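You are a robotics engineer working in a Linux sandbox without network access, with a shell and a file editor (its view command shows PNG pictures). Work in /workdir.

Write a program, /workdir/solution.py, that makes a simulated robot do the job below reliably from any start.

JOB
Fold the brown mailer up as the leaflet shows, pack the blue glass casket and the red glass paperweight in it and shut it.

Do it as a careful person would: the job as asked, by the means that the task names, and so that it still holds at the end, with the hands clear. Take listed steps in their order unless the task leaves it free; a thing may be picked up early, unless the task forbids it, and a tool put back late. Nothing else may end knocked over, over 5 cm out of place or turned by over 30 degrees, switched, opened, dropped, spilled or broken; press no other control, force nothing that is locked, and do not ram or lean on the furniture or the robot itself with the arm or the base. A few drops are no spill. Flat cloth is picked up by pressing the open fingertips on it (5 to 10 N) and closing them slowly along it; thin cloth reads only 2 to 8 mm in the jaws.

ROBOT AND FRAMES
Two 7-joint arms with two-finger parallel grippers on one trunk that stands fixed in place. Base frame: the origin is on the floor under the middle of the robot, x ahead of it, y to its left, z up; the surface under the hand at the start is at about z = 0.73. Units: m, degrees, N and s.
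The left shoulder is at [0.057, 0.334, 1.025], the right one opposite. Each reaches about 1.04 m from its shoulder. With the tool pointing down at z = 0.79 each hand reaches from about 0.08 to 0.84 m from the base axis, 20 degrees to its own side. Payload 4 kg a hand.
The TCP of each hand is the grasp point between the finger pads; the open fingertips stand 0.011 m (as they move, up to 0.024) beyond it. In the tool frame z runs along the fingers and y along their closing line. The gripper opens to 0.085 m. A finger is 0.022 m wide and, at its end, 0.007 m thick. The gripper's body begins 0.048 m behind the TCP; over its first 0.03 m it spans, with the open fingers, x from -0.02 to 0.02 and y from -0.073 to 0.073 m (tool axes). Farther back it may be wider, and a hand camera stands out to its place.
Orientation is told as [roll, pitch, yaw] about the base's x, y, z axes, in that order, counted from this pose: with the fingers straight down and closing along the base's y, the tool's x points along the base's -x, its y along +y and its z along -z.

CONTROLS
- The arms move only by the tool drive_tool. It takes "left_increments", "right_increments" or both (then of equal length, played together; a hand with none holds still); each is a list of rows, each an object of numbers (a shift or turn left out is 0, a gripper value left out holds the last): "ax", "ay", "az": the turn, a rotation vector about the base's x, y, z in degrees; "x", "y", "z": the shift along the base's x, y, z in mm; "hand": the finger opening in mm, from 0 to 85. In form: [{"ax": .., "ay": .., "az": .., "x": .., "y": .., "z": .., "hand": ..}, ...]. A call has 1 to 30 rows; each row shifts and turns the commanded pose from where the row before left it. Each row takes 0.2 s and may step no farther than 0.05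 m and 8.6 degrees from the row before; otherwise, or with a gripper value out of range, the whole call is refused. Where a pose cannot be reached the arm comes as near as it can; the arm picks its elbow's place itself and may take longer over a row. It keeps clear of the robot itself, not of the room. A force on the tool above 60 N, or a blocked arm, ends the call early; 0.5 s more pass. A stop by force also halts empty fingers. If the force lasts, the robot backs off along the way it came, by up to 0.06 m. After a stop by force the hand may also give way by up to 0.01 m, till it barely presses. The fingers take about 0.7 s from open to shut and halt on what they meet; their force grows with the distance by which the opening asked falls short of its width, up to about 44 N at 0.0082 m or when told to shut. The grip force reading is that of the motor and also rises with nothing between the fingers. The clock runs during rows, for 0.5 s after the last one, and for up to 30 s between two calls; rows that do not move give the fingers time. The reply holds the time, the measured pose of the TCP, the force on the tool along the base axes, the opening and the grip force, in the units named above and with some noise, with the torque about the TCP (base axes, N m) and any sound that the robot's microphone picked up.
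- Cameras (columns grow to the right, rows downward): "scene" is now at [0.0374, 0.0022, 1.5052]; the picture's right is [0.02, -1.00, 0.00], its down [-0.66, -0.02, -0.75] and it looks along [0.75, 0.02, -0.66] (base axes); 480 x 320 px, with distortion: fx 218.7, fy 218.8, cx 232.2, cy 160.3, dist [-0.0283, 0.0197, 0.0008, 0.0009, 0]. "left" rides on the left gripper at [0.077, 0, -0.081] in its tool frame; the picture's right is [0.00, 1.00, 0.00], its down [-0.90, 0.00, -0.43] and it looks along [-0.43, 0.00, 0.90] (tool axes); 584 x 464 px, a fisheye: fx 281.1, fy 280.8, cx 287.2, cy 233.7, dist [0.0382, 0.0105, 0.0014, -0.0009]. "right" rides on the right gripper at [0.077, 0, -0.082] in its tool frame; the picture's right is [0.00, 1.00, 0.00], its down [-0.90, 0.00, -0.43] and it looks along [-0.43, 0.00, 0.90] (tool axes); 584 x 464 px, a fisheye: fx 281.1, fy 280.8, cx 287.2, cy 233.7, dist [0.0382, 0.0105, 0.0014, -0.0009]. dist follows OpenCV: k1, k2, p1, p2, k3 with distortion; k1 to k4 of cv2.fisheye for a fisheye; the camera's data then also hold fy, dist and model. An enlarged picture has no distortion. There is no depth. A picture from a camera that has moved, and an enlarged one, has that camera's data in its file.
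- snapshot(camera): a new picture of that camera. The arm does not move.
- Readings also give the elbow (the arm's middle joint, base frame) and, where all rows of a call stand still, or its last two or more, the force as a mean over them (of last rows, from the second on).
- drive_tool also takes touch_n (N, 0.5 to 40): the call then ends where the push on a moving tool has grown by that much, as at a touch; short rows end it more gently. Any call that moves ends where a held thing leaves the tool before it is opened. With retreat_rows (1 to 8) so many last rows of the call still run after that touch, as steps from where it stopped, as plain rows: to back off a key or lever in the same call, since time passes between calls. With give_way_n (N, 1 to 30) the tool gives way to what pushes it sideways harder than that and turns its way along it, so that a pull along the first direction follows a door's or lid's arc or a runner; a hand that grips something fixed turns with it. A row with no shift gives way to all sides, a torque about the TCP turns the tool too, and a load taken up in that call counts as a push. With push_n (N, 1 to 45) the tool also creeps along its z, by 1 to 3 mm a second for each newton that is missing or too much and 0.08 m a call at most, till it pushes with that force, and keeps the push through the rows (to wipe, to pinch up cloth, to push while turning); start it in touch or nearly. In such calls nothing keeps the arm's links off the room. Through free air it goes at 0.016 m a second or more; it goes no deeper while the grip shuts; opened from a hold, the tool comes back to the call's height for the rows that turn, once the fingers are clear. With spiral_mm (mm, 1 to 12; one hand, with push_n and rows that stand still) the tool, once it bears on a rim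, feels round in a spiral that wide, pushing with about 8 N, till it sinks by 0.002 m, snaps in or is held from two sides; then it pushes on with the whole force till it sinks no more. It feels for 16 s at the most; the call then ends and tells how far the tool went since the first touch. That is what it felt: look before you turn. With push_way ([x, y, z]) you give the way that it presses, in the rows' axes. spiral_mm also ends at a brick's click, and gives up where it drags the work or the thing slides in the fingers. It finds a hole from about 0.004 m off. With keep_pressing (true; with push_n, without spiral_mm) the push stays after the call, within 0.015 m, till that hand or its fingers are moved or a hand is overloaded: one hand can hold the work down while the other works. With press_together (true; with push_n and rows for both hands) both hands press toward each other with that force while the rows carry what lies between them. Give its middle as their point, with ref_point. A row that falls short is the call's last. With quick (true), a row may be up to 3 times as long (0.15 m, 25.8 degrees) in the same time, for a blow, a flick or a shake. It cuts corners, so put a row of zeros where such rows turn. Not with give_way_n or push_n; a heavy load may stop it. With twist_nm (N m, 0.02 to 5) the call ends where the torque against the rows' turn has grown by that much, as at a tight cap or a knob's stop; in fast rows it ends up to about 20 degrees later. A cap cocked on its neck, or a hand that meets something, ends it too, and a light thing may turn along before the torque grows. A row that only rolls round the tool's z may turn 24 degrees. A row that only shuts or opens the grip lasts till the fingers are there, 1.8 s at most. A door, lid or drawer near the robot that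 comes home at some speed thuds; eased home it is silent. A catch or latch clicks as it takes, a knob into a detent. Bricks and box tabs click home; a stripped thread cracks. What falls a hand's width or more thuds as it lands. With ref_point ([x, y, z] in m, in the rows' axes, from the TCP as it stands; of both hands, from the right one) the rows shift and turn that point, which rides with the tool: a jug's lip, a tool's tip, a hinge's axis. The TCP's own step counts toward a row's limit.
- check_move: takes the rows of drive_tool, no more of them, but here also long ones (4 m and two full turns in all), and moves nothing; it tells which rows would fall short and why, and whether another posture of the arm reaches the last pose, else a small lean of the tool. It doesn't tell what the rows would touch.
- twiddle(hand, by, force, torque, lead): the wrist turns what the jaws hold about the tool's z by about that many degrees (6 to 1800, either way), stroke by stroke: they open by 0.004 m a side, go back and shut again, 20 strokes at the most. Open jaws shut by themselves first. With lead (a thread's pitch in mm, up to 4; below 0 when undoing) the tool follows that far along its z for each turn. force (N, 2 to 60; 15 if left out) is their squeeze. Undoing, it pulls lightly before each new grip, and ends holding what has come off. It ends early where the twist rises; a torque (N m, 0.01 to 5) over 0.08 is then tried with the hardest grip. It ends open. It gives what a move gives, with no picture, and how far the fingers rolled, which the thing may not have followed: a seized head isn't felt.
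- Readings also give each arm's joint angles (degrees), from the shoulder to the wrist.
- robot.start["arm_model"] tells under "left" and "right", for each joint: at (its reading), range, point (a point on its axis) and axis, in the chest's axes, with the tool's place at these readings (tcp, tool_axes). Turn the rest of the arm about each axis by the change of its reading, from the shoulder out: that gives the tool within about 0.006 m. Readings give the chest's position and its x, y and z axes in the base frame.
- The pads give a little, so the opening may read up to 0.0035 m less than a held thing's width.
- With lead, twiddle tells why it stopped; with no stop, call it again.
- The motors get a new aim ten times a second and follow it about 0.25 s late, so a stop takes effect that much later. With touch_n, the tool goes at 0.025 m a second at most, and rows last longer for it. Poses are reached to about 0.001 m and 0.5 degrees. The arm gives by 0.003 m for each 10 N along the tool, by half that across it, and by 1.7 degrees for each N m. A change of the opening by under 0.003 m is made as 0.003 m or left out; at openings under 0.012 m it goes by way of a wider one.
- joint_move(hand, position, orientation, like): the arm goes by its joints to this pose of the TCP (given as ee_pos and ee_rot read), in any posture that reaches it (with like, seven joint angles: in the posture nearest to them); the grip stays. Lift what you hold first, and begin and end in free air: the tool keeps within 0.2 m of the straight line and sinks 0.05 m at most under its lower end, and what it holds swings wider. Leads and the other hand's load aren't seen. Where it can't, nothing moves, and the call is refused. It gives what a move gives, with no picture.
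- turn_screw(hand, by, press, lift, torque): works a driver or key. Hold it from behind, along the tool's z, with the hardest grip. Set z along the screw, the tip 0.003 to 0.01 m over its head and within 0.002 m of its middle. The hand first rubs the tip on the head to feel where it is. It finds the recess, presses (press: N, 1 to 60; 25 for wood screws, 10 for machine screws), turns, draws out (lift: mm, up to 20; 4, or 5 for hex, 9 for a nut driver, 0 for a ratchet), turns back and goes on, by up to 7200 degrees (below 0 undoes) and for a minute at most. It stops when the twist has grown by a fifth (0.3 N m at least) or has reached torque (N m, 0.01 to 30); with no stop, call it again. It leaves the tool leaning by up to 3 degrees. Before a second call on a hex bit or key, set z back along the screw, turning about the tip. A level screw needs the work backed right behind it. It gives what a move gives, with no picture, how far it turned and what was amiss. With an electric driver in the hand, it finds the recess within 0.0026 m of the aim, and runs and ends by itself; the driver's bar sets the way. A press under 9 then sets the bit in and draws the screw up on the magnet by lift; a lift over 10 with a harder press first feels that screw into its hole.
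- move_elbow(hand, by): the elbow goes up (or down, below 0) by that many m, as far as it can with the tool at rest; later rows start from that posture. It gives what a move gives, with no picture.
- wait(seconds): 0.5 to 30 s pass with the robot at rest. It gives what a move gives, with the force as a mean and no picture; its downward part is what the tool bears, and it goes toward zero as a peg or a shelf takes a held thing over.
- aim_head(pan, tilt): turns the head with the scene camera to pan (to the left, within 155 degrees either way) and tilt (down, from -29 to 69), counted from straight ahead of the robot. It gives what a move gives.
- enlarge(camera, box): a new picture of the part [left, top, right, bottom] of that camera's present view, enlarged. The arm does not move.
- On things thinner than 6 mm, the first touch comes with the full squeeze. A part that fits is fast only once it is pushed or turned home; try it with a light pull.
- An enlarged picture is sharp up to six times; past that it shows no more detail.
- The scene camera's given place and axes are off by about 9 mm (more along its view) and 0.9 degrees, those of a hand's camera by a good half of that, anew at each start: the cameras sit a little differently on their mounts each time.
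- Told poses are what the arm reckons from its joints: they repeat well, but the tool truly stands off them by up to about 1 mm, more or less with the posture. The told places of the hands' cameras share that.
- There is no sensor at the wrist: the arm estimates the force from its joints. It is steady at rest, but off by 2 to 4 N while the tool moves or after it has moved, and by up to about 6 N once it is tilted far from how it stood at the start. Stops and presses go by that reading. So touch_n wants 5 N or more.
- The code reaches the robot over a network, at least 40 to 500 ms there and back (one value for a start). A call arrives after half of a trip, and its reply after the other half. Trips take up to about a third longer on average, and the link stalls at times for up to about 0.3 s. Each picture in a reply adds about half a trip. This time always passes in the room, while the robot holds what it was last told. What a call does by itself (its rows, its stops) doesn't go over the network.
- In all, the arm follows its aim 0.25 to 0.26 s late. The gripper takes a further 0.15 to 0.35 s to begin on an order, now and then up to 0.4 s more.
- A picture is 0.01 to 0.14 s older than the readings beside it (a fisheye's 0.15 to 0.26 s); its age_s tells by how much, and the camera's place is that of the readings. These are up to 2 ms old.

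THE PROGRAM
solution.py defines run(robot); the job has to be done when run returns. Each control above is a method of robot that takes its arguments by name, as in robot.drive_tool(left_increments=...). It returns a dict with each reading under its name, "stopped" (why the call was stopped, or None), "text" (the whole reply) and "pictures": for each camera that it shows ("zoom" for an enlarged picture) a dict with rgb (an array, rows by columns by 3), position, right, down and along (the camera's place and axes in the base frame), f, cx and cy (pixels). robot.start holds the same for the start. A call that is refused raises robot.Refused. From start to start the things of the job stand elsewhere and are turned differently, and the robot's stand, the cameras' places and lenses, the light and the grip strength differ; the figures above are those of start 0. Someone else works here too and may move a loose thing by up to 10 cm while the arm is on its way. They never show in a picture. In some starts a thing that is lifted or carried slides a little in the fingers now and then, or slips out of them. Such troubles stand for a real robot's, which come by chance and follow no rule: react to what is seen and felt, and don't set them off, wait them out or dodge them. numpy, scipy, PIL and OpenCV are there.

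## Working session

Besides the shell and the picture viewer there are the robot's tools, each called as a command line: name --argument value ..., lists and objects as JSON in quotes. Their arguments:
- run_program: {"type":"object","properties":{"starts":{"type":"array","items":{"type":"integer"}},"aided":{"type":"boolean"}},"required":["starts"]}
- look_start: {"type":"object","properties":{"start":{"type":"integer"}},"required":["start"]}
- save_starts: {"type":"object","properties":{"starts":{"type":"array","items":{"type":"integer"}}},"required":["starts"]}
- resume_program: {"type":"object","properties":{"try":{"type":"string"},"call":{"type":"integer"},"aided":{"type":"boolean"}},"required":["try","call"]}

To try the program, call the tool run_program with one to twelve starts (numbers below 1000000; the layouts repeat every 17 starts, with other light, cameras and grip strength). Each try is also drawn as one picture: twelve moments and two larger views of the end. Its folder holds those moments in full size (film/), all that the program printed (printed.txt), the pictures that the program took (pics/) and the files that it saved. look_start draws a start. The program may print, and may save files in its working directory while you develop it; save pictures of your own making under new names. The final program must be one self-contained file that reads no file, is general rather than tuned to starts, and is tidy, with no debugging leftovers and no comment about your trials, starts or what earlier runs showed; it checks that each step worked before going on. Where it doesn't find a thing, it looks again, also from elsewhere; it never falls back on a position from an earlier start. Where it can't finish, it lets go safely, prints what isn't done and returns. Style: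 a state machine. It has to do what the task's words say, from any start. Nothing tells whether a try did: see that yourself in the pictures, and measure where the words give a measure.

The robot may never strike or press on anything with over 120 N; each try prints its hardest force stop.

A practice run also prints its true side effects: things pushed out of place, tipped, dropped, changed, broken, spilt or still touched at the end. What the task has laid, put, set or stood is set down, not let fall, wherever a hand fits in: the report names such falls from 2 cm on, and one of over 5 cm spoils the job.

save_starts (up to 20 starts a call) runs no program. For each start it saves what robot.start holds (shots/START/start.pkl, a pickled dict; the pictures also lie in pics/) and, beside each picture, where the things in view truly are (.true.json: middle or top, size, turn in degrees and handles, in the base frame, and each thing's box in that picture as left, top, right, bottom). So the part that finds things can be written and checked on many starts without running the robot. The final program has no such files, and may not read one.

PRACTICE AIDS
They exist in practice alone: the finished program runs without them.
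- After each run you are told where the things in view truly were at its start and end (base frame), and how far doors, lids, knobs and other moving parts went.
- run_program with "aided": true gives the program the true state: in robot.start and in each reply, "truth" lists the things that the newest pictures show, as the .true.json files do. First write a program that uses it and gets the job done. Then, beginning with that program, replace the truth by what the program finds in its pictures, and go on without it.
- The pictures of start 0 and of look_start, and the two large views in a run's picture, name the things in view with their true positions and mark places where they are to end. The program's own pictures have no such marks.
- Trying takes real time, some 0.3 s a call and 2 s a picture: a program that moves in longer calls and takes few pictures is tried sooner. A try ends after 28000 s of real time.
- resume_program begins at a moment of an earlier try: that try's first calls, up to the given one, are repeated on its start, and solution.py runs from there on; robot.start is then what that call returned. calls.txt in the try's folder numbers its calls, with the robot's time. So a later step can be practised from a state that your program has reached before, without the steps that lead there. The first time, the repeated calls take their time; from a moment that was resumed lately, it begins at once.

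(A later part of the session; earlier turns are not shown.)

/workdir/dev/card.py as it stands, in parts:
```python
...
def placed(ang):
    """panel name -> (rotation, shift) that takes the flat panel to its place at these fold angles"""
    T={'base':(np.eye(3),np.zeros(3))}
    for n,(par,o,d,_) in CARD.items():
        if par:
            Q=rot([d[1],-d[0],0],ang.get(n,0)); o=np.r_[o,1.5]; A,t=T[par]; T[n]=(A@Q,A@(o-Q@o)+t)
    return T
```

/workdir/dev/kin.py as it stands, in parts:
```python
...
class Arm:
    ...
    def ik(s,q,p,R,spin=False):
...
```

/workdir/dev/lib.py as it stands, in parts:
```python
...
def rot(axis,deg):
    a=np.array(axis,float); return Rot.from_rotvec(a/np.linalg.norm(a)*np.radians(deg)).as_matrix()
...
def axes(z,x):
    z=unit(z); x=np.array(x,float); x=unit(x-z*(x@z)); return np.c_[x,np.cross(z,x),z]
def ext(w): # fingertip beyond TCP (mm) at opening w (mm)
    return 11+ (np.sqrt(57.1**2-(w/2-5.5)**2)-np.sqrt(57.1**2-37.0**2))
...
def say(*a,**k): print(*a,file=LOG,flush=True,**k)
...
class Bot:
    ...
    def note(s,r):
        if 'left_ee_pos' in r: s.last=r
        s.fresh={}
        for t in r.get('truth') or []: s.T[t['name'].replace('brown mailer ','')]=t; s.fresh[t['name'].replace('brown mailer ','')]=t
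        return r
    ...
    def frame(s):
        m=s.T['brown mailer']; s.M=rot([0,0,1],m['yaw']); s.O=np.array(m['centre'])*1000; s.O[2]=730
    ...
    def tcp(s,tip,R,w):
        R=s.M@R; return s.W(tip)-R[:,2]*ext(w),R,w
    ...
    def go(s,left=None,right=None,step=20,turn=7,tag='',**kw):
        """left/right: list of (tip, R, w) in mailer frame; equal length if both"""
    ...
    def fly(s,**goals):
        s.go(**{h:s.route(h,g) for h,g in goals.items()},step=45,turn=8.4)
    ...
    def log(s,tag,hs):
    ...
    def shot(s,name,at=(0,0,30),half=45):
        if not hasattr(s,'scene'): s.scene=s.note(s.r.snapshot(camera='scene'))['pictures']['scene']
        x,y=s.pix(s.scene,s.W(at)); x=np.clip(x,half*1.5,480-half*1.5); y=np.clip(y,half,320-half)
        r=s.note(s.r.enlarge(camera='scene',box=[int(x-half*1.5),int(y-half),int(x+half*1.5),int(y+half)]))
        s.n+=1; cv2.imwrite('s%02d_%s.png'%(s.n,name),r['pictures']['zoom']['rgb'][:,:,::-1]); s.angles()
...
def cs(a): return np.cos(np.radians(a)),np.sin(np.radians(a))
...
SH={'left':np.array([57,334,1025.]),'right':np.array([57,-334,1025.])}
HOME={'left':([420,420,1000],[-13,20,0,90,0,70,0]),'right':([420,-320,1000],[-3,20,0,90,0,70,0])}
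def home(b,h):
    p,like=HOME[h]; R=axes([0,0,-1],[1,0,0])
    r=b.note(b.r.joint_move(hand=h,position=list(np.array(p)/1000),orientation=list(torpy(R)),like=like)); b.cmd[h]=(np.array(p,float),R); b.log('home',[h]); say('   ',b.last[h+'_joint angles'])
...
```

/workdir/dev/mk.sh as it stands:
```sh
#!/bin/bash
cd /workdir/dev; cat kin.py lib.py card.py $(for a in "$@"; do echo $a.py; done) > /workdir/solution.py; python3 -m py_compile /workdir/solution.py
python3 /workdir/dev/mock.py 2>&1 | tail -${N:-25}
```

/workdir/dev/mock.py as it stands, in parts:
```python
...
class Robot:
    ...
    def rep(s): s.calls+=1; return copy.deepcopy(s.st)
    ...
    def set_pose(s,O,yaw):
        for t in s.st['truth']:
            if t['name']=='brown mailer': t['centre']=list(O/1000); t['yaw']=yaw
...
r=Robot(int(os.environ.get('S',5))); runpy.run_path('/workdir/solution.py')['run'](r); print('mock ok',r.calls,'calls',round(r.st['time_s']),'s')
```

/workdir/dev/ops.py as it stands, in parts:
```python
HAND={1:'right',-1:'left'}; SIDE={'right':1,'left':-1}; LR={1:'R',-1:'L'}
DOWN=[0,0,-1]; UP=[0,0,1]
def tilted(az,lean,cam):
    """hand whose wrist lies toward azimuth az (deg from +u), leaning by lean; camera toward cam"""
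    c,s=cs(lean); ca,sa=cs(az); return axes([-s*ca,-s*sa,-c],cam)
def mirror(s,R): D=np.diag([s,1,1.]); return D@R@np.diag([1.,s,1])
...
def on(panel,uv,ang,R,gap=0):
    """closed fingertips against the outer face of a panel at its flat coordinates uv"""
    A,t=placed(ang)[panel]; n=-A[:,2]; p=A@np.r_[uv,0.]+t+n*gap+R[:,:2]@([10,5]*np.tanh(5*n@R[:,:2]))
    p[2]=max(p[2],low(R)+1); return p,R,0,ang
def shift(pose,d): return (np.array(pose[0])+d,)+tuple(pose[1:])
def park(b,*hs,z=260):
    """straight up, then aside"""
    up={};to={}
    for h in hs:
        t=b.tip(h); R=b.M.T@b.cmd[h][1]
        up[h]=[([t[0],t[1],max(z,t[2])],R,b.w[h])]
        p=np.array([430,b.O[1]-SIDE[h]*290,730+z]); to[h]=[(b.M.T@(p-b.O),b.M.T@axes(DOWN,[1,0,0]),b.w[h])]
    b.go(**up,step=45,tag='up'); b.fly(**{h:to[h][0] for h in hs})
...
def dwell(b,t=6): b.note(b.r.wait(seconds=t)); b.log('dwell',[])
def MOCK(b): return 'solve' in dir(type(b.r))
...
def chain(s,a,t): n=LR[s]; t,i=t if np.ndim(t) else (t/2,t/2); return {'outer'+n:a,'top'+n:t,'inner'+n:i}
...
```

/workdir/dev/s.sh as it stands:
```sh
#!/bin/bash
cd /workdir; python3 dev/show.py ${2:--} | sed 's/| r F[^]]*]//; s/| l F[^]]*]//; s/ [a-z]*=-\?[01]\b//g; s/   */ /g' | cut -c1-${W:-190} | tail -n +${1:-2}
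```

```bash
cd /workdir/dev
cat > ops2.py <<'E'
BUILT={'back':89,'front':89,**{k+n:90 for k in('bear','fear') for n in 'LR'},**chain(1,90,180),**chain(-1,90,180)}
def wall_grip(s,w,back=0):
    R=rot([1,0,0],20)@axes(DOWN,[0,-1,0]); return np.array([s*85,-24,48])-R[:,2]*back,R,w
def grab(b,s):
    h=HAND[s]; b.fly(**{h:wall_grip(s,36,110)}); b.go(**{h:[wall_grip(s,36,40),wall_grip(s,36)]+[wall_grip(s,0)]*5},step=25,tag='grab'); b.frame()
def let_go(b,s):
    h=HAND[s]; b.go(**{h:[wall_grip(s,36)]*4+[wall_grip(s,36,60),shift(wall_grip(s,36,110),[s*150,0,0])]},step=35,tag='let go')
def carry_box(b,xy):
    grab(b,1); b.O[:2]=xy; b.M=rot(UP,-90); b.go(right=[wall_grip(1,0)],step=12,turn=3,tag='drag'); let_go(b,1); b.frame()
def pack(b,name,s,u,tilt,lam=8):
    t=b.T[name]; sz=np.array(t['size'])*1000; wide=min(sz[:2]); c=b.M.T@(np.array(t['centre'])*1000-b.O); yaw=t['yaw']+90+(0 if sz[0]>sz[1] else 90)
    hand=rot([1,0,0],lam)@axes(DOWN,[0,-1,0]); a=10; best=None
    for y in(yaw+90,yaw-90):
        R=rot(UP,y)@hand; tip=np.r_[c[:2],c[2]-sz[2]/2+a]; p,Rw,_=b.tcp(tip,R,wide)
        q,ok=b.arm['right'].ik(HOME['right'][1],p,Rw,spin=True); k=(not ok,abs((q[6]+180)%360-180))
        if best is None or k<best[0]: best=k,R,tip
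    _,R,tip=best; P=lambda z,w:(tip+[0,0,z],R,w)
    b.fly(right=P(110,85)); b.go(right=[P(30,85),P(2,85)],step=25,tag='down'); b.go(right=[P(0,wide+6)]*3+[(tip,R,wide-12)]*4,tag='grip'); say('w',b.last['right_gripper_width'])
    w=wide-12; tip=tip+R[:,2]*(ext(w)-ext(wide))*0
    b.go(right=[P(90,w)],step=15,tag='lift'); b.note(b.r.wait(seconds=1)); b.log('weigh',['right'])
    T=rot([0,1,0],-s*tilt); R=T@hand; tip=np.array([s*(u-wide/2),4,3.5])+T@[s*wide/2,0,a]
    b.fly(right=(tip-R[:,2]*105,R,w)); b.go(right=[(tip-R[:,2]*40,R,w),(tip+[0,0,4],R,w),(tip,R,w)],step=12,tag='in')
    b.go(right=[(tip,R,wide+6)]*5,tag='open'); b.go(right=[(tip-R[:,2]*30,R,wide+6),(tip-R[:,2]*110,R,wide+6)],step=20,tag='out')
    t=b.T[name]; say(name,b.M.T@(np.array(t['centre'])*1000-b.O),t['yaw'],t.get('tilt'))
def tuck_grip(t,w,back=0):
    ang={**BUILT,'tuck':t}; A,o=placed(ang)['tuck']; c,s=cs(55); d=A@[-s,-c,0]
    return A@[42,234.4+28,1.5]+o-d*back,axes(d,A@[c,-s,0]*-1),w,ang
def tuck_fold(b,to=98):
    b.fly(right=tuck_grip(0,40,110)); b.go(right=[tuck_grip(0,40,40),tuck_grip(0,40)]+[tuck_grip(0,0)]*5,step=25,tag='pinch')
    for t in(30,65,to): b.go(right=[tuck_grip(x,0) for x in np.linspace(t-30,t,7)[1:]],tag='t%d'%t)
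    dwell(b,3); b.ang['tuck']=57
    b.go(right=[tuck_grip(x,0) for x in (88,78,68,60)]+[tuck_grip(60,34)]*4+[tuck_grip(60,34,70)],step=20,tag='off')
def wing_push(s,g):
    f=lambda v:np.interp(g,[0,45,90,150],v); name='wing'+LR[s]
    R=mirror(-s,tilted(f([160,172,188,200]),72,[0,1,0]))
    return on(name,(s*(77+40),124.6+52),{'back':89,name:g},R)
def wing_in(b,s,over=156):
    h=HAND[s]; p=shift(wing_push(s,-5),[0,10,0])[:3]
    b.fly(**{h:shift(p,[s*70,0,20])}); b.go(**{h:[p]},step=30,tag='to wing')
    for e in (45,90,over): b.go(**{h:[wing_push(s,x) for x in np.linspace(e-(45 if e<100 else over-90),e,6)]},step=10,tag='g%d'%e)
    dwell(b,4); b.ang['wing'+LR[s]]=91
    p=shift(wing_push(s,90),[s*18,0,0])[:3]; b.go(**{h:[wing_push(s,x) for x in(135,120,105,90)]+[p,shift(p,[s*75,0,20])]},step=25,tag='off')
def nip(f,t,rt,w=None):
    """front fingertip on the tuck, rt from its fold; the other on the lid unless w is given"""
    ang={**BUILT,'lid':f+1,'tuck':t}; T=placed(ang); I=T['tuck'][0]@[0,234.4+rt,0]+T['tuck'][1]
    if w is None:
        p=T['lid'][0]@[0,124.6,0]+T['lid'][1]; w=p[1]-(I[2]-p[2])*np.tan(np.radians(f))-I[1]
    return I+[0,w/2,0],axes(DOWN,[-1,0,0]),w,ang
def on_lid(f,r,w=76):
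    ang={**BUILT,'lid':f+1,'tuck':float(np.interp(f,[60,90],[108,90]))}; A,o=placed(ang)['lid']
    return A@[0,234.4-r,0]+o-[0,w/2,0],axes(DOWN,[-1,0,0]),w,ang
def shut(b,tau=113):
    p=shift(nip(0,55,45,70),[0,8,0]); b.fly(left=shift(p,[0,0,50])[:3])
    b.go(left=[p,nip(0,70,45,66),nip(0,85,44,62),nip(0,100,42,52),nip(0,108,42)],step=8,tag='tuck')
    b.go(left=[nip(f,tau-3,40) for f in(5,10,15,20,25)],step=5,tag='l25'); b.ang.update(lid=26,tuck=110)
    let_go(b,1)
    b.go(left=[nip(f,tau-2,38) for f in(30,35,40,45)],step=5,tag='l45')
    b.go(left=[nip(f,tau,r) for f,r in((50,35),(55,32),(60,28),(64,24))],step=5,tag='l64')
    for fs in((66,66,66,70,75),(80,85,90),(93,93)): b.go(left=[on_lid(f,45) for f in fs],step=5,tag='l%d'%fs[-1])
    dwell(b,5); p=on_lid(90,45)[:3]; b.go(left=[shift(p,[0,0,60])],step=8,tag='off'); dwell(b,5)
E
cat > e16.py <<'E'
def run(robot):
    b=Bot(robot); b.frame()
    if MOCK(b):
        for h in SH: home(b,h)
    b.ang=dict(BUILT)
    carry_box(b,(480,130)); 
    if MOCK(b): robot.set_pose(np.array([480,130,731]),-90); b.note(robot.rep()); b.frame()
    pack(b,'blue glass casket',-1,38,15); pack(b,'red glass paperweight',1,35,13)
    b.fly(right=([280,0,260],tilted(0,30,[0,1,0]),0)); b.shot('packed',(0,30,60),45)
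    grab(b,-1); tuck_fold(b); wing_in(b,1); let_go(b,-1)
    grab(b,1); wing_in(b,-1); b.shot('wings',(0,30,90),45); shut(b); park(b,'left'); b.shot('shut',(0,0,60),35)
E
J=1 N=90 ./mk.sh ops ops2 e16 | cut -c1-170
```

```text
 r[  0  10  -2 104   0  66  -2]
grab r[ 47  40 -29  84  44  60  85]
drag r[ 48  50 -21  86  49  48  82]
let go r[ 41  43 -19 101  53  37  84]
 r[ 23  19 -24 120  40  34 103]
down r[ 18  43  22  78 -22  68 -34]
grip r[ 16  52  18  83 -25  55 -31]
lift r[ 15  51  18  82 -24  56 -32]
 r[ 16  44  19  79 -20  66 -36]
CLEAR pack  r:wingR/fing=-8@4 r:wingR/link=-4@5 r:tuck/link=-6@5 r:lid/link=-2@5
in r[ 28  45 -33  84  29  42 110]
open r[ 33  55 -26  81  31  33 109]
out r[ 34  55 -25  81  30  33 109]
 r[ 29  44 -30  84  25  42 113]
down r[ 32  37  28  93 -28  60 -49]
grip r[ 28  47  22  97 -33  46 -44]
lift r[ 28  46  22  97 -32  47 -45]
 r[ 30  38  24  93 -26  58 -51]
CLEAR pack  r:tuck/cam=-6@3 r:tuck/link=0@5
in r[ 47  56 -22  54  32  82 113]
open r[ 45  61 -18  62  33  68 111]
out r[ 45  61 -18  62  32  67 111]
 r[ 48  55 -18  54  29  81 114]
 l[-16  12  -2 102   0  66  14]
grab l[  3  12 -26 130  35  25 123]
 r[  7  19   7  98 -36  68  15]
pinch r[ -5  35 -18  92 -55  59 112]
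t30 r[  6  42 -18  92 -61  47 116]
UNREACH right [0.5 0.1 0.9] [  33.   35.   17.  115. -109.   53.  173.] [('run', 433), ('tuck_fold', 393), ('go', 82)]
t65 r[  34   35   18  115 -109   54  173]
UNREACH right [0.5 0.1 0.9] [  55.   43.   48.  119. -117.   72.  173.] [('run', 433), ('tuck_fold', 393), ('go', 82)]
t98 r[  76   83   82  133 -160  111  173]
UNREACH right [0.5 0.1 0.9] [  76.   87.   82.  134. -166.  112.  173.] [('run', 433), ('tuck_fold', 393), ('go', 82)]
off r[  85  104   68  142 -173  112  173]
UNREACH right [0.5 0.1 0.9] [  82.  100.   71.  139. -173.  112.  173.] [('run', 433), ('tuck_fold', 395), ('go', 82)]
 r[  68   76   86  142 -144  115  173]
UNREACH right [0.5 0.  0.9] [  65.   72.   82.  140. -139.  115.  173.] [('run', 433), ('wing_in', 402), ('fly', 105)]
to wing r[ 10  68  27  68 -80 107  47]
g45 r[ 15  70  23  67 -83 101  44]
g90 r[ 17  62  20  94 -89  90  62]
g156 r[  20   57   16  114 -107   81   78]
off r[  27   55   10  122 -129   76   88]
let go l[ 36  30  18 133  72  -2  86]
 r[  8  54  18 116 -94  85  79]
grab r[ 85  33  42 101 -10  40 137]
 l[-49  12 -46 134  21  19 166]
to wing l[-28  75  -9  47 -41 112  39]
g45 l[-24  73 -11  56 -42 102  41]
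g90 l[-30  64 -10  82 -48  86  55]
g156 l[-35  58 -13 106 -62  69  72]
off l[-34  57 -17 120 -82  58  90]
 l[-40  58  -7  96 -54  82  67]
tuck l[  36   32   25   73  -13   78 -102]
l25 l[  36   33   20   87  -12   62 -103]
CLEAR shut l25 R:wingR/body=-7@2 R:tuck/body=-9@4 R:tuck/link=-1@4 R:wingR/link=-1@4
let go r[ 73  44  32 102 -14  26 140]
CLEAR shut let go r:tuck/body=-9@0 r:wingR/body=-6@0 r:tuck/link=-1@0 r:wingR/link=0@0 h:/=7@4
l45 l[  37   31   18   96  -11   55 -105]
l64 l[  37   32   16  100  -11   49 -106]
l75 l[  36   33   15  103  -11   45 -106]
l90 l[  37   32   13  108  -11   41 -108]
l93 l[  36   34   12  109  -11   38 -108]
off l[  36   34   12  109  -11   38 -108]
CLEAR shut off l:tuck/fing=-9@0 l:lid/link=-2@0 l:tuck/link=-2@0
up l[  37   28   13  106   -8   48 -110]
 l[  38   18   14   93   -4   70 -113]
mock ok 75 calls 175 s
```

```bash
cd /workdir; ls dev; wc -l dev/*.py
```

```text
card.py
e1.py
e10.py
e11.py
e12.py
e13.py
e14.py
e15.py
e16.py
e2.py
e3.py
e4.py
e5.py
e6.py
e7.py
e8.py
e9.py
geo.py
kin.py
l.sh
lib.py
mk.sh
mock.py
ops.py
ops2.py
ops_old.py
s.sh
show.py
t1.py
   27 dev/card.py
   24 dev/e1.py
   36 dev/e10.py
   15 dev/e11.py
    5 dev/e12.py
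    6 dev/e13.py
    7 dev/e14.py
    8 dev/e15.py
   11 dev/e16.py
   10 dev/e2.py
   21 dev/e3.py
   33 dev/e4.py
   37 dev/e5.py
   24 dev/e6.py
   28 dev/e7.py
   21 dev/e8.py
   27 dev/e9.py
   56 dev/geo.py
   26 dev/kin.py
  136 dev/lib.py
   71 dev/mock.py
  174 dev/ops.py
   60 dev/ops2.py
   87 dev/ops_old.py
   12 dev/show.py
   11 dev/t1.py
  973 total
```

```bash
cd /workdir/dev; cat mk.sh l.sh; cat kin.py lib.py card.py
```

```text
#!/bin/bash
cd /workdir/dev; cat kin.py lib.py card.py $(for a in "$@"; do echo $a.py; done) > /workdir/solution.py; python3 -m py_compile /workdir/solution.py
python3 /workdir/dev/mock.py 2>&1 | tail -${N:-25}
#!/bin/bash
# l.sh firstline 'regex of angle keys to drop' [run]
cd /workdir; W=400 dev/s.sh ${1:-2} $3 | sed -E "s/M\[.*//; s/ (${2:-zzz})=-?[0-9]*//g; s/  +/ /g" | cut -c1-${WW:-200}
import numpy as np
from scipy.spatial.transform import Rotation as Rot
class Arm:
    """Kinematics of one arm in the base frame (mm, degrees)."""
    def __init__(s,start,h):
        m=start['arm_model'][h]; C=np.array(start['chest axes']).T; o=np.array(start['chest position'])
        s.at=np.array(m['at']); s.lo,s.hi=np.array(m['range']).T
        s.pt=(np.array(m['point'])@C.T+o)*1000; s.ax=np.array(m['axis'])@C.T; s.ax/=np.linalg.norm(s.ax,axis=1)[:,None]
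        s.tcp=(C@m['tcp']+o)*1000; s.R=Rot.from_matrix(C@np.array(m['tool_axes']).T).as_matrix()
    def fk(s,q):
        T=Rot.from_rotvec(s.ax*(np.array(q)-s.at)[:,None],degrees=True).as_matrix()
        A=np.eye(3); t=np.zeros(3); P=[];X=[]
        for Ti,p,a in zip(T,s.pt,s.ax):
            P.append(A@p+t); X.append(A@a); t=t+A@(p-Ti@p); A=A@Ti
        return A@s.tcp+t,A@s.R,np.array(P),np.array(X)
    def ik(s,q,p,R,spin=False):
        q=np.array(q,float); lo,hi=s.lo+2,s.hi-2
        if spin: lo[6],hi[6]=-720,720
        for i in range(60):
            p1,R1,P,X=s.fk(q); e=np.r_[(p-p1)/300,Rot.from_matrix(R@R1.T).as_rotvec()]
            if np.linalg.norm(e)<2e-3 and i: return q,True
            J=np.r_[np.cross(X,p1-P).T/300,X.T]; Ji=J.T@np.linalg.inv(J@J.T+1e-3*np.eye(6))
            g=np.zeros(7); g[2]=-q[2]*.02
            for j in (1,4,5): g[j]-=np.sign(q[j])*max(0,abs(q[j])-hi[j]+12)*.5
            d=np.degrees(Ji@e)+(np.eye(7)-Ji@J)@g; q=np.clip(q+d*min(1,15/(abs(d).max()+1e-9)),lo,hi)
        return q,False
import numpy as np, cv2, pickle, re
from scipy.spatial.transform import Rotation as Rot
np.set_printoptions(precision=1,suppress=True,linewidth=200)
R0=np.diag([-1.,1,-1])
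def rpy(a): return Rot.from_euler('xyz',a,degrees=True).as_matrix()@R0
def torpy(R): return Rot.from_matrix(R@R0).as_euler('xyz',degrees=True)
def rot(axis,deg):
    a=np.array(axis,float); return Rot.from_rotvec(a/np.linalg.norm(a)*np.radians(deg)).as_matrix()
def unit(v): v=np.array(v,float); return v/np.linalg.norm(v)
def axes(z,x):
    z=unit(z); x=np.array(x,float); x=unit(x-z*(x@z)); return np.c_[x,np.cross(z,x),z]
def ext(w): # fingertip beyond TCP (mm) at opening w (mm)
    return 11+ (np.sqrt(57.1**2-(w/2-5.5)**2)-np.sqrt(57.1**2-37.0**2))
LOG=open('log.txt','w')
def say(*a,**k): print(*a,file=LOG,flush=True,**k)
def ARMS():
    st=pickle.load(open('/workdir/shots/5/start.pkl','rb')); return {h:Arm(st,h) for h in('left','right')}
class Bot:
    def __init__(s,robot):
        s.r=robot; s.arm={h:Arm(robot.start,h) for h in('left','right')} if 'arm_model' in robot.start else ARMS(); s.last=robot.start; s.cmd={}; s.w={}; s.T={}; s.n=0; s.ang={}; s.slips=0
        for h in('left','right'): s.sync(h); s.w[h]=s.last[h+'_gripper_width']*1000
        s.note(robot.start)
    def note(s,r):
        if 'left_ee_pos' in r: s.last=r
        s.fresh={}
        for t in r.get('truth') or []: s.T[t['name'].replace('brown mailer ','')]=t; s.fresh[t['name'].replace('brown mailer ','')]=t
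        return r
    def meas(s,h): return np.array(s.last[h+'_ee_pos'])*1000, rpy(s.last[h+'_ee_rot'])
    def sync(s,h): s.cmd[h]=s.meas(h)
    def frame(s):
        m=s.T['brown mailer']; s.M=rot([0,0,1],m['yaw']); s.O=np.array(m['centre'])*1000; s.O[2]=730
    def W(s,p): return s.O+s.M@np.array(p,float)
    def tcp(s,tip,R,w):
        R=s.M@R; return s.W(tip)-R[:,2]*ext(w),R,w
    def tip(s,h):
        p,R=s.meas(h); return s.M.T@(p+R[:,2]*ext(s.last[h+'_gripper_width']*1000)-s.O)
    def force(s,h): return s.M.T@np.array(s.last[h+'_ft_force'])
    def go(s,left=None,right=None,step=20,turn=7,tag='',**kw):
        """left/right: list of (tip, R, w) in mailer frame; equal length if both"""
        if hasattr(type(s.r),'check'): s.r.check(s,tag,left=left,right=right)
        paths={h:[s.tcp(*q[:3]) for q in p] for h,p in(('left',left),('right',right)) if p}
        n=max(len(p) for p in paths.values()); rows={h:[] for h in paths}; way=[]
        for i in range(n):
            d={}
            for h,p in paths.items():
                q=p[min(i,len(p)-1)]; d[h]=(q[0]-s.cmd[h][0],Rot.from_matrix(q[1]@s.cmd[h][1].T).as_rotvec(degrees=True),s.w[h],q[2]); s.cmd[h]=q[:2]; s.w[h]=q[2]
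            k=int(max(1,*[np.ceil(max(np.linalg.norm(a)/step,np.linalg.norm(b)/turn)) for a,b,_,_ in d.values()]))
            way+=[i]*k
            for h,(a,b,w0,w1) in d.items():
                for j in range(k):
                    row=dict(zip(('x','y','z','ax','ay','az'),map(float,np.r_[a,b]/k)))
                    if abs(w1-w0)>.5: row['hand']=float(np.clip(w1,0,85))
                    rows[h].append(row)
        N=len(next(iter(rows.values())))
        for i in range(0,N,30):
            r=s.note(s.r.drive_tool(**{h+'_increments':v[i:i+30] for h,v in rows.items()},**kw))
            if r['stopped'] or 'out of reach' in r['text']:
                for h in rows: s.sync(h)
                if r['stopped'] and 'left the tool' in r['stopped'] and s.slips<20:
                    s.slips+=1; j=way[i+int(re.search(r'row (\d+)',r['stopped']).group(1))-1]; say('left tool',tag)
                    for h in rows: s.w[h]=-9
                    return s.go(left=left and left[min(j,len(left)-1):],right=right and right[min(j,len(right)-1):],step=step,turn=turn,tag=tag,**kw)
                if 'out of reach' in r['text']: s.log(tag,list(rows)); say(s.last['left_joint angles'],s.last['right_joint angles']); raise SystemError('reach')
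                if r['stopped'] and 'touch_n' not in kw: s.log(tag,list(rows)); raise SystemError('stop')
                break
        s.log(tag,list(rows)); return r
    def route(s,h,goal,n=8):
        '''poses (mailer frame) from the present one to goal, spinning the way joint 7 allows'''
        p0,R0_=s.cmd[h]; p1,R1,w=s.tcp(*goal[:3]); ax=np.cross(R0_[:,2],R1[:,2]); sw=ax/(np.linalg.norm(ax)+1e-9)*np.arccos(np.clip(R0_[:,2]@R1[:,2],-1,1))
        D=(Rot.from_rotvec(sw).as_matrix()@R0_).T@R1; tw=np.degrees(np.arctan2(D[1,0],D[0,0]))
        mk=lambda tw:[(p0+(p1-p0)*t,Rot.from_rotvec(sw*t).as_matrix()@R0_@rot([0,0,1],tw*t)) for t in np.arange(1,n+1)/n]
        def wound(tw):
            q=s.last[h+'_joint angles']
            for p,R in mk(tw): q,ok=s.arm[h].ik(q,p,R,spin=True)
            return abs(q[6])
        if wound(tw)>150: tw=min((tw,tw-360*np.sign(tw)),key=wound)
        return [(s.M.T@(p+R[:,2]*ext(w)-s.O),s.M.T@R,w) for p,R in mk(tw)]
    def fly(s,**goals):
        s.go(**{h:s.route(h,g) for h,g in goals.items()},step=45,turn=8.4)
    def press(s,h,n=12,rows=5):
        r=s.note(s.r.drive_tool(**{h+'_increments':[{'x':0}]*rows},push_n=n,push_way=[0,0,-1],keep_pressing=True)); s.sync(h); s.log('press',[h])
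    def jm(s,h,tip,R,w=None,like=None):
        p,Rw,_=s.tcp(tip,R,s.w[h] if w is None else w)
        kw={} if like is None else {'like':list(like)}
        r=s.note(s.r.joint_move(hand=h,position=list(p/1000),orientation=list(torpy(Rw)),**kw)); s.cmd[h]=(p,Rw); s.log('jm',[h]); say('   ',s.last[h+'_joint angles']); return r
    def log(s,tag,hs):
        o='%-10s t=%.0f'%(tag,s.last['time_s'])
        for h in('left','right'):
            if h not in hs:
                if np.linalg.norm(s.force(h))>8: o+=' | %s F%s'%(h[0],s.force(h))
                continue
            e=s.meas(h)[0]-s.cmd[h][0]
            o+=' | %s tip%s F%s'%(h[0],s.tip(h),s.force(h))+(' ERR%s'%(s.M.T@e) if np.linalg.norm(e)>4 else '')
        if s.last['stopped']: o+=' STOP '+str(s.last['stopped'])[8:200]
        extra=[l for l in s.last['text'].split('\n') if not l.startswith(('time_s','left_','right_','chest','head','left joints','right joints','stopped in','stops so far'))]
        if not tag and not extra and not s.last['stopped']: return
        say(o,*extra,end='')
        s.angles()
    def angles(s):
        sh=lambda n:''.join(w[0] for w in n.split()) if ' ' in n else n
        m=s.fresh.get('brown mailer')
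        if s.fresh: say('      ',' '.join('%s=%.0f'%(sh(n),t['now']) for n,t in sorted(s.fresh.items()) if 'now' in t and abs(t['now'])>.4), '' if m is None else 'M%s %.0f %s'%(s.M.T@(np.array(m['centre'])*1000-s.O),m['yaw'],m['tilt']))
    def pix(s,p,P):
        d=P/1000-p['position']; return p['f']*(d@p['right'])/(d@p['along'])+p['cx'],p['f']*(d@p['down'])/(d@p['along'])+p['cy']
    def shot(s,name,at=(0,0,30),half=45):
        if not hasattr(s,'scene'): s.scene=s.note(s.r.snapshot(camera='scene'))['pictures']['scene']
        x,y=s.pix(s.scene,s.W(at)); x=np.clip(x,half*1.5,480-half*1.5); y=np.clip(y,half,320-half)
        r=s.note(s.r.enlarge(camera='scene',box=[int(x-half*1.5),int(y-half),int(x+half*1.5),int(y+half)]))
        s.n+=1; cv2.imwrite('s%02d_%s.png'%(s.n,name),r['pictures']['zoom']['rgb'][:,:,::-1]); s.angles()
    def snap(s,cam,name):
        r=s.note(s.r.snapshot(camera=cam)); s.n+=1; p=r['pictures'][cam]
        cv2.imwrite('s%02d_%s.png'%(s.n,name),p['rgb'][:,:,::-1]); s.angles(); return p
    def pry(s,h,way,n=6,ups=(0,0,0,0,0,1,1,1,2,2,2,3,3,3)):
        r=s.note(s.r.drive_tool(**{h+'_increments':[{'z':u} for u in ups]},push_n=n,push_way=list(s.M@np.array(way,float)))); s.sync(h); s.log('pry',[h])
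def cs(a): return np.cos(np.radians(a)),np.sin(np.radians(a))
def hold(b,h,at,R,n=25,w=0,z=14):
    P=lambda z:([at[0],at[1],z],R,w)
    b.go(**{h:[P(z)]},step=30)
    b.go(**{h:[P(-3)]},step=2,touch_n=7)
    z=b.tip(h)[2]; f0=b.force(h)[2]; d=n/6
    for i in range(3):
        b.go(**{h:[P(z-d)]*2},step=2,tag='hold%.1f'%d)
        f=b.force(h)[2]
        if abs(f-n)<4: break
        d*=np.clip(n/max(f,1),.5,1.8)
SH={'left':np.array([57,334,1025.]),'right':np.array([57,-334,1025.])}
HOME={'left':([420,420,1000],[-13,20,0,90,0,70,0]),'right':([420,-320,1000],[-3,20,0,90,0,70,0])}
def home(b,h):
    p,like=HOME[h]; R=axes([0,0,-1],[1,0,0])
    r=b.note(b.r.joint_move(hand=h,position=list(np.array(p)/1000),orientation=list(torpy(R)),like=like)); b.cmd[h]=(np.array(p,float),R); b.log('home',[h]); say('   ',b.last[h+'_joint angles'])
def lean(h,tip,lim=690):
    d=SH[h]-tip; d[2]=0; d=unit(d)
    for a in range(0,60,2):
        c,s=cs(a); z=-(d*s+np.array([0,0,c]))
        if np.linalg.norm(tip-z*333-SH[h])<lim: break
    return z
def _mirror(pts): return [(-u,v) for u,v in pts[::-1]]
def _sym(half): return half+_mirror(half)
def _card():
    """panel name -> (parent, hinge point, direction away from the hinge, outline), flat, in the mailer frame"""
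    P={'base':(None,None,None,_sym([(88.3,-56.5),(88.3,56.5)])),
       'front':('base',(0,-56.5),(0,-1),_sym([(3,-114),(9,-118),(11,-124.5),(85,-124.5),(85,-56.5)])),
       'back':('base',(0,56.5),(0,1),_sym([(85,56.5),(85,124.6)])),
       'lid':('back',(0,124.6),(0,1),_sym([(77,124.6),(77,234.4)])),
       'tuck':('lid',(0,234.4),(0,1),_sym([(72,234.4),(72,273),(69,284),(61,292),(50,295)]))}
    ear=[(85,58.8),(133,58.8),(137,63),(137,106),(113,120),(85,121.5)]
    for s,n in((1,'R'),(-1,'L')):
        m=lambda pts:[(s*u,v) for u,v in pts]
        P['bear'+n]=('back',(s*85,0),(s,0),m(ear))
        P['fear'+n]=('front',(s*85,0),(s,0),m([(u,-v) for u,v in ear]))
        P['wing'+n]=('lid',(s*77,0),(s,0),m([(77,127),(89,127.5),(100,131),(113,141),(125,155),(135,172),(135,207),(77,227)]))
        P['outer'+n]=('base',(s*88.3,0),(s,0),m([(88.3,-56.5),(96,-58),(156.3,-58),(156.3,58),(96,58),(88.3,56.5)]))
        P['top'+n]=('outer'+n,(s*156.3,0),(s,0),m([(156.3,-54),(163,-54),(163,54),(156.3,54)]))
        P['inner'+n]=('top'+n,(s*163,0),(s,0),m([(163,-53.5),(229,-51),(229,-41),(231.5,-39),(231.5,-21),(229,-19),(229,19),(231.5,21),(231.5,39),(229,41),(229,51),(163,53.5)]))
    return P
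CARD=_card()
def placed(ang):
    """panel name -> (rotation, shift) that takes the flat panel to its place at these fold angles"""
    T={'base':(np.eye(3),np.zeros(3))}
    for n,(par,o,d,_) in CARD.items():
        if par:
            Q=rot([d[1],-d[0],0],ang.get(n,0)); o=np.r_[o,1.5]; A,t=T[par]; T[n]=(A@Q,A@(o-Q@o)+t)
    return T
```

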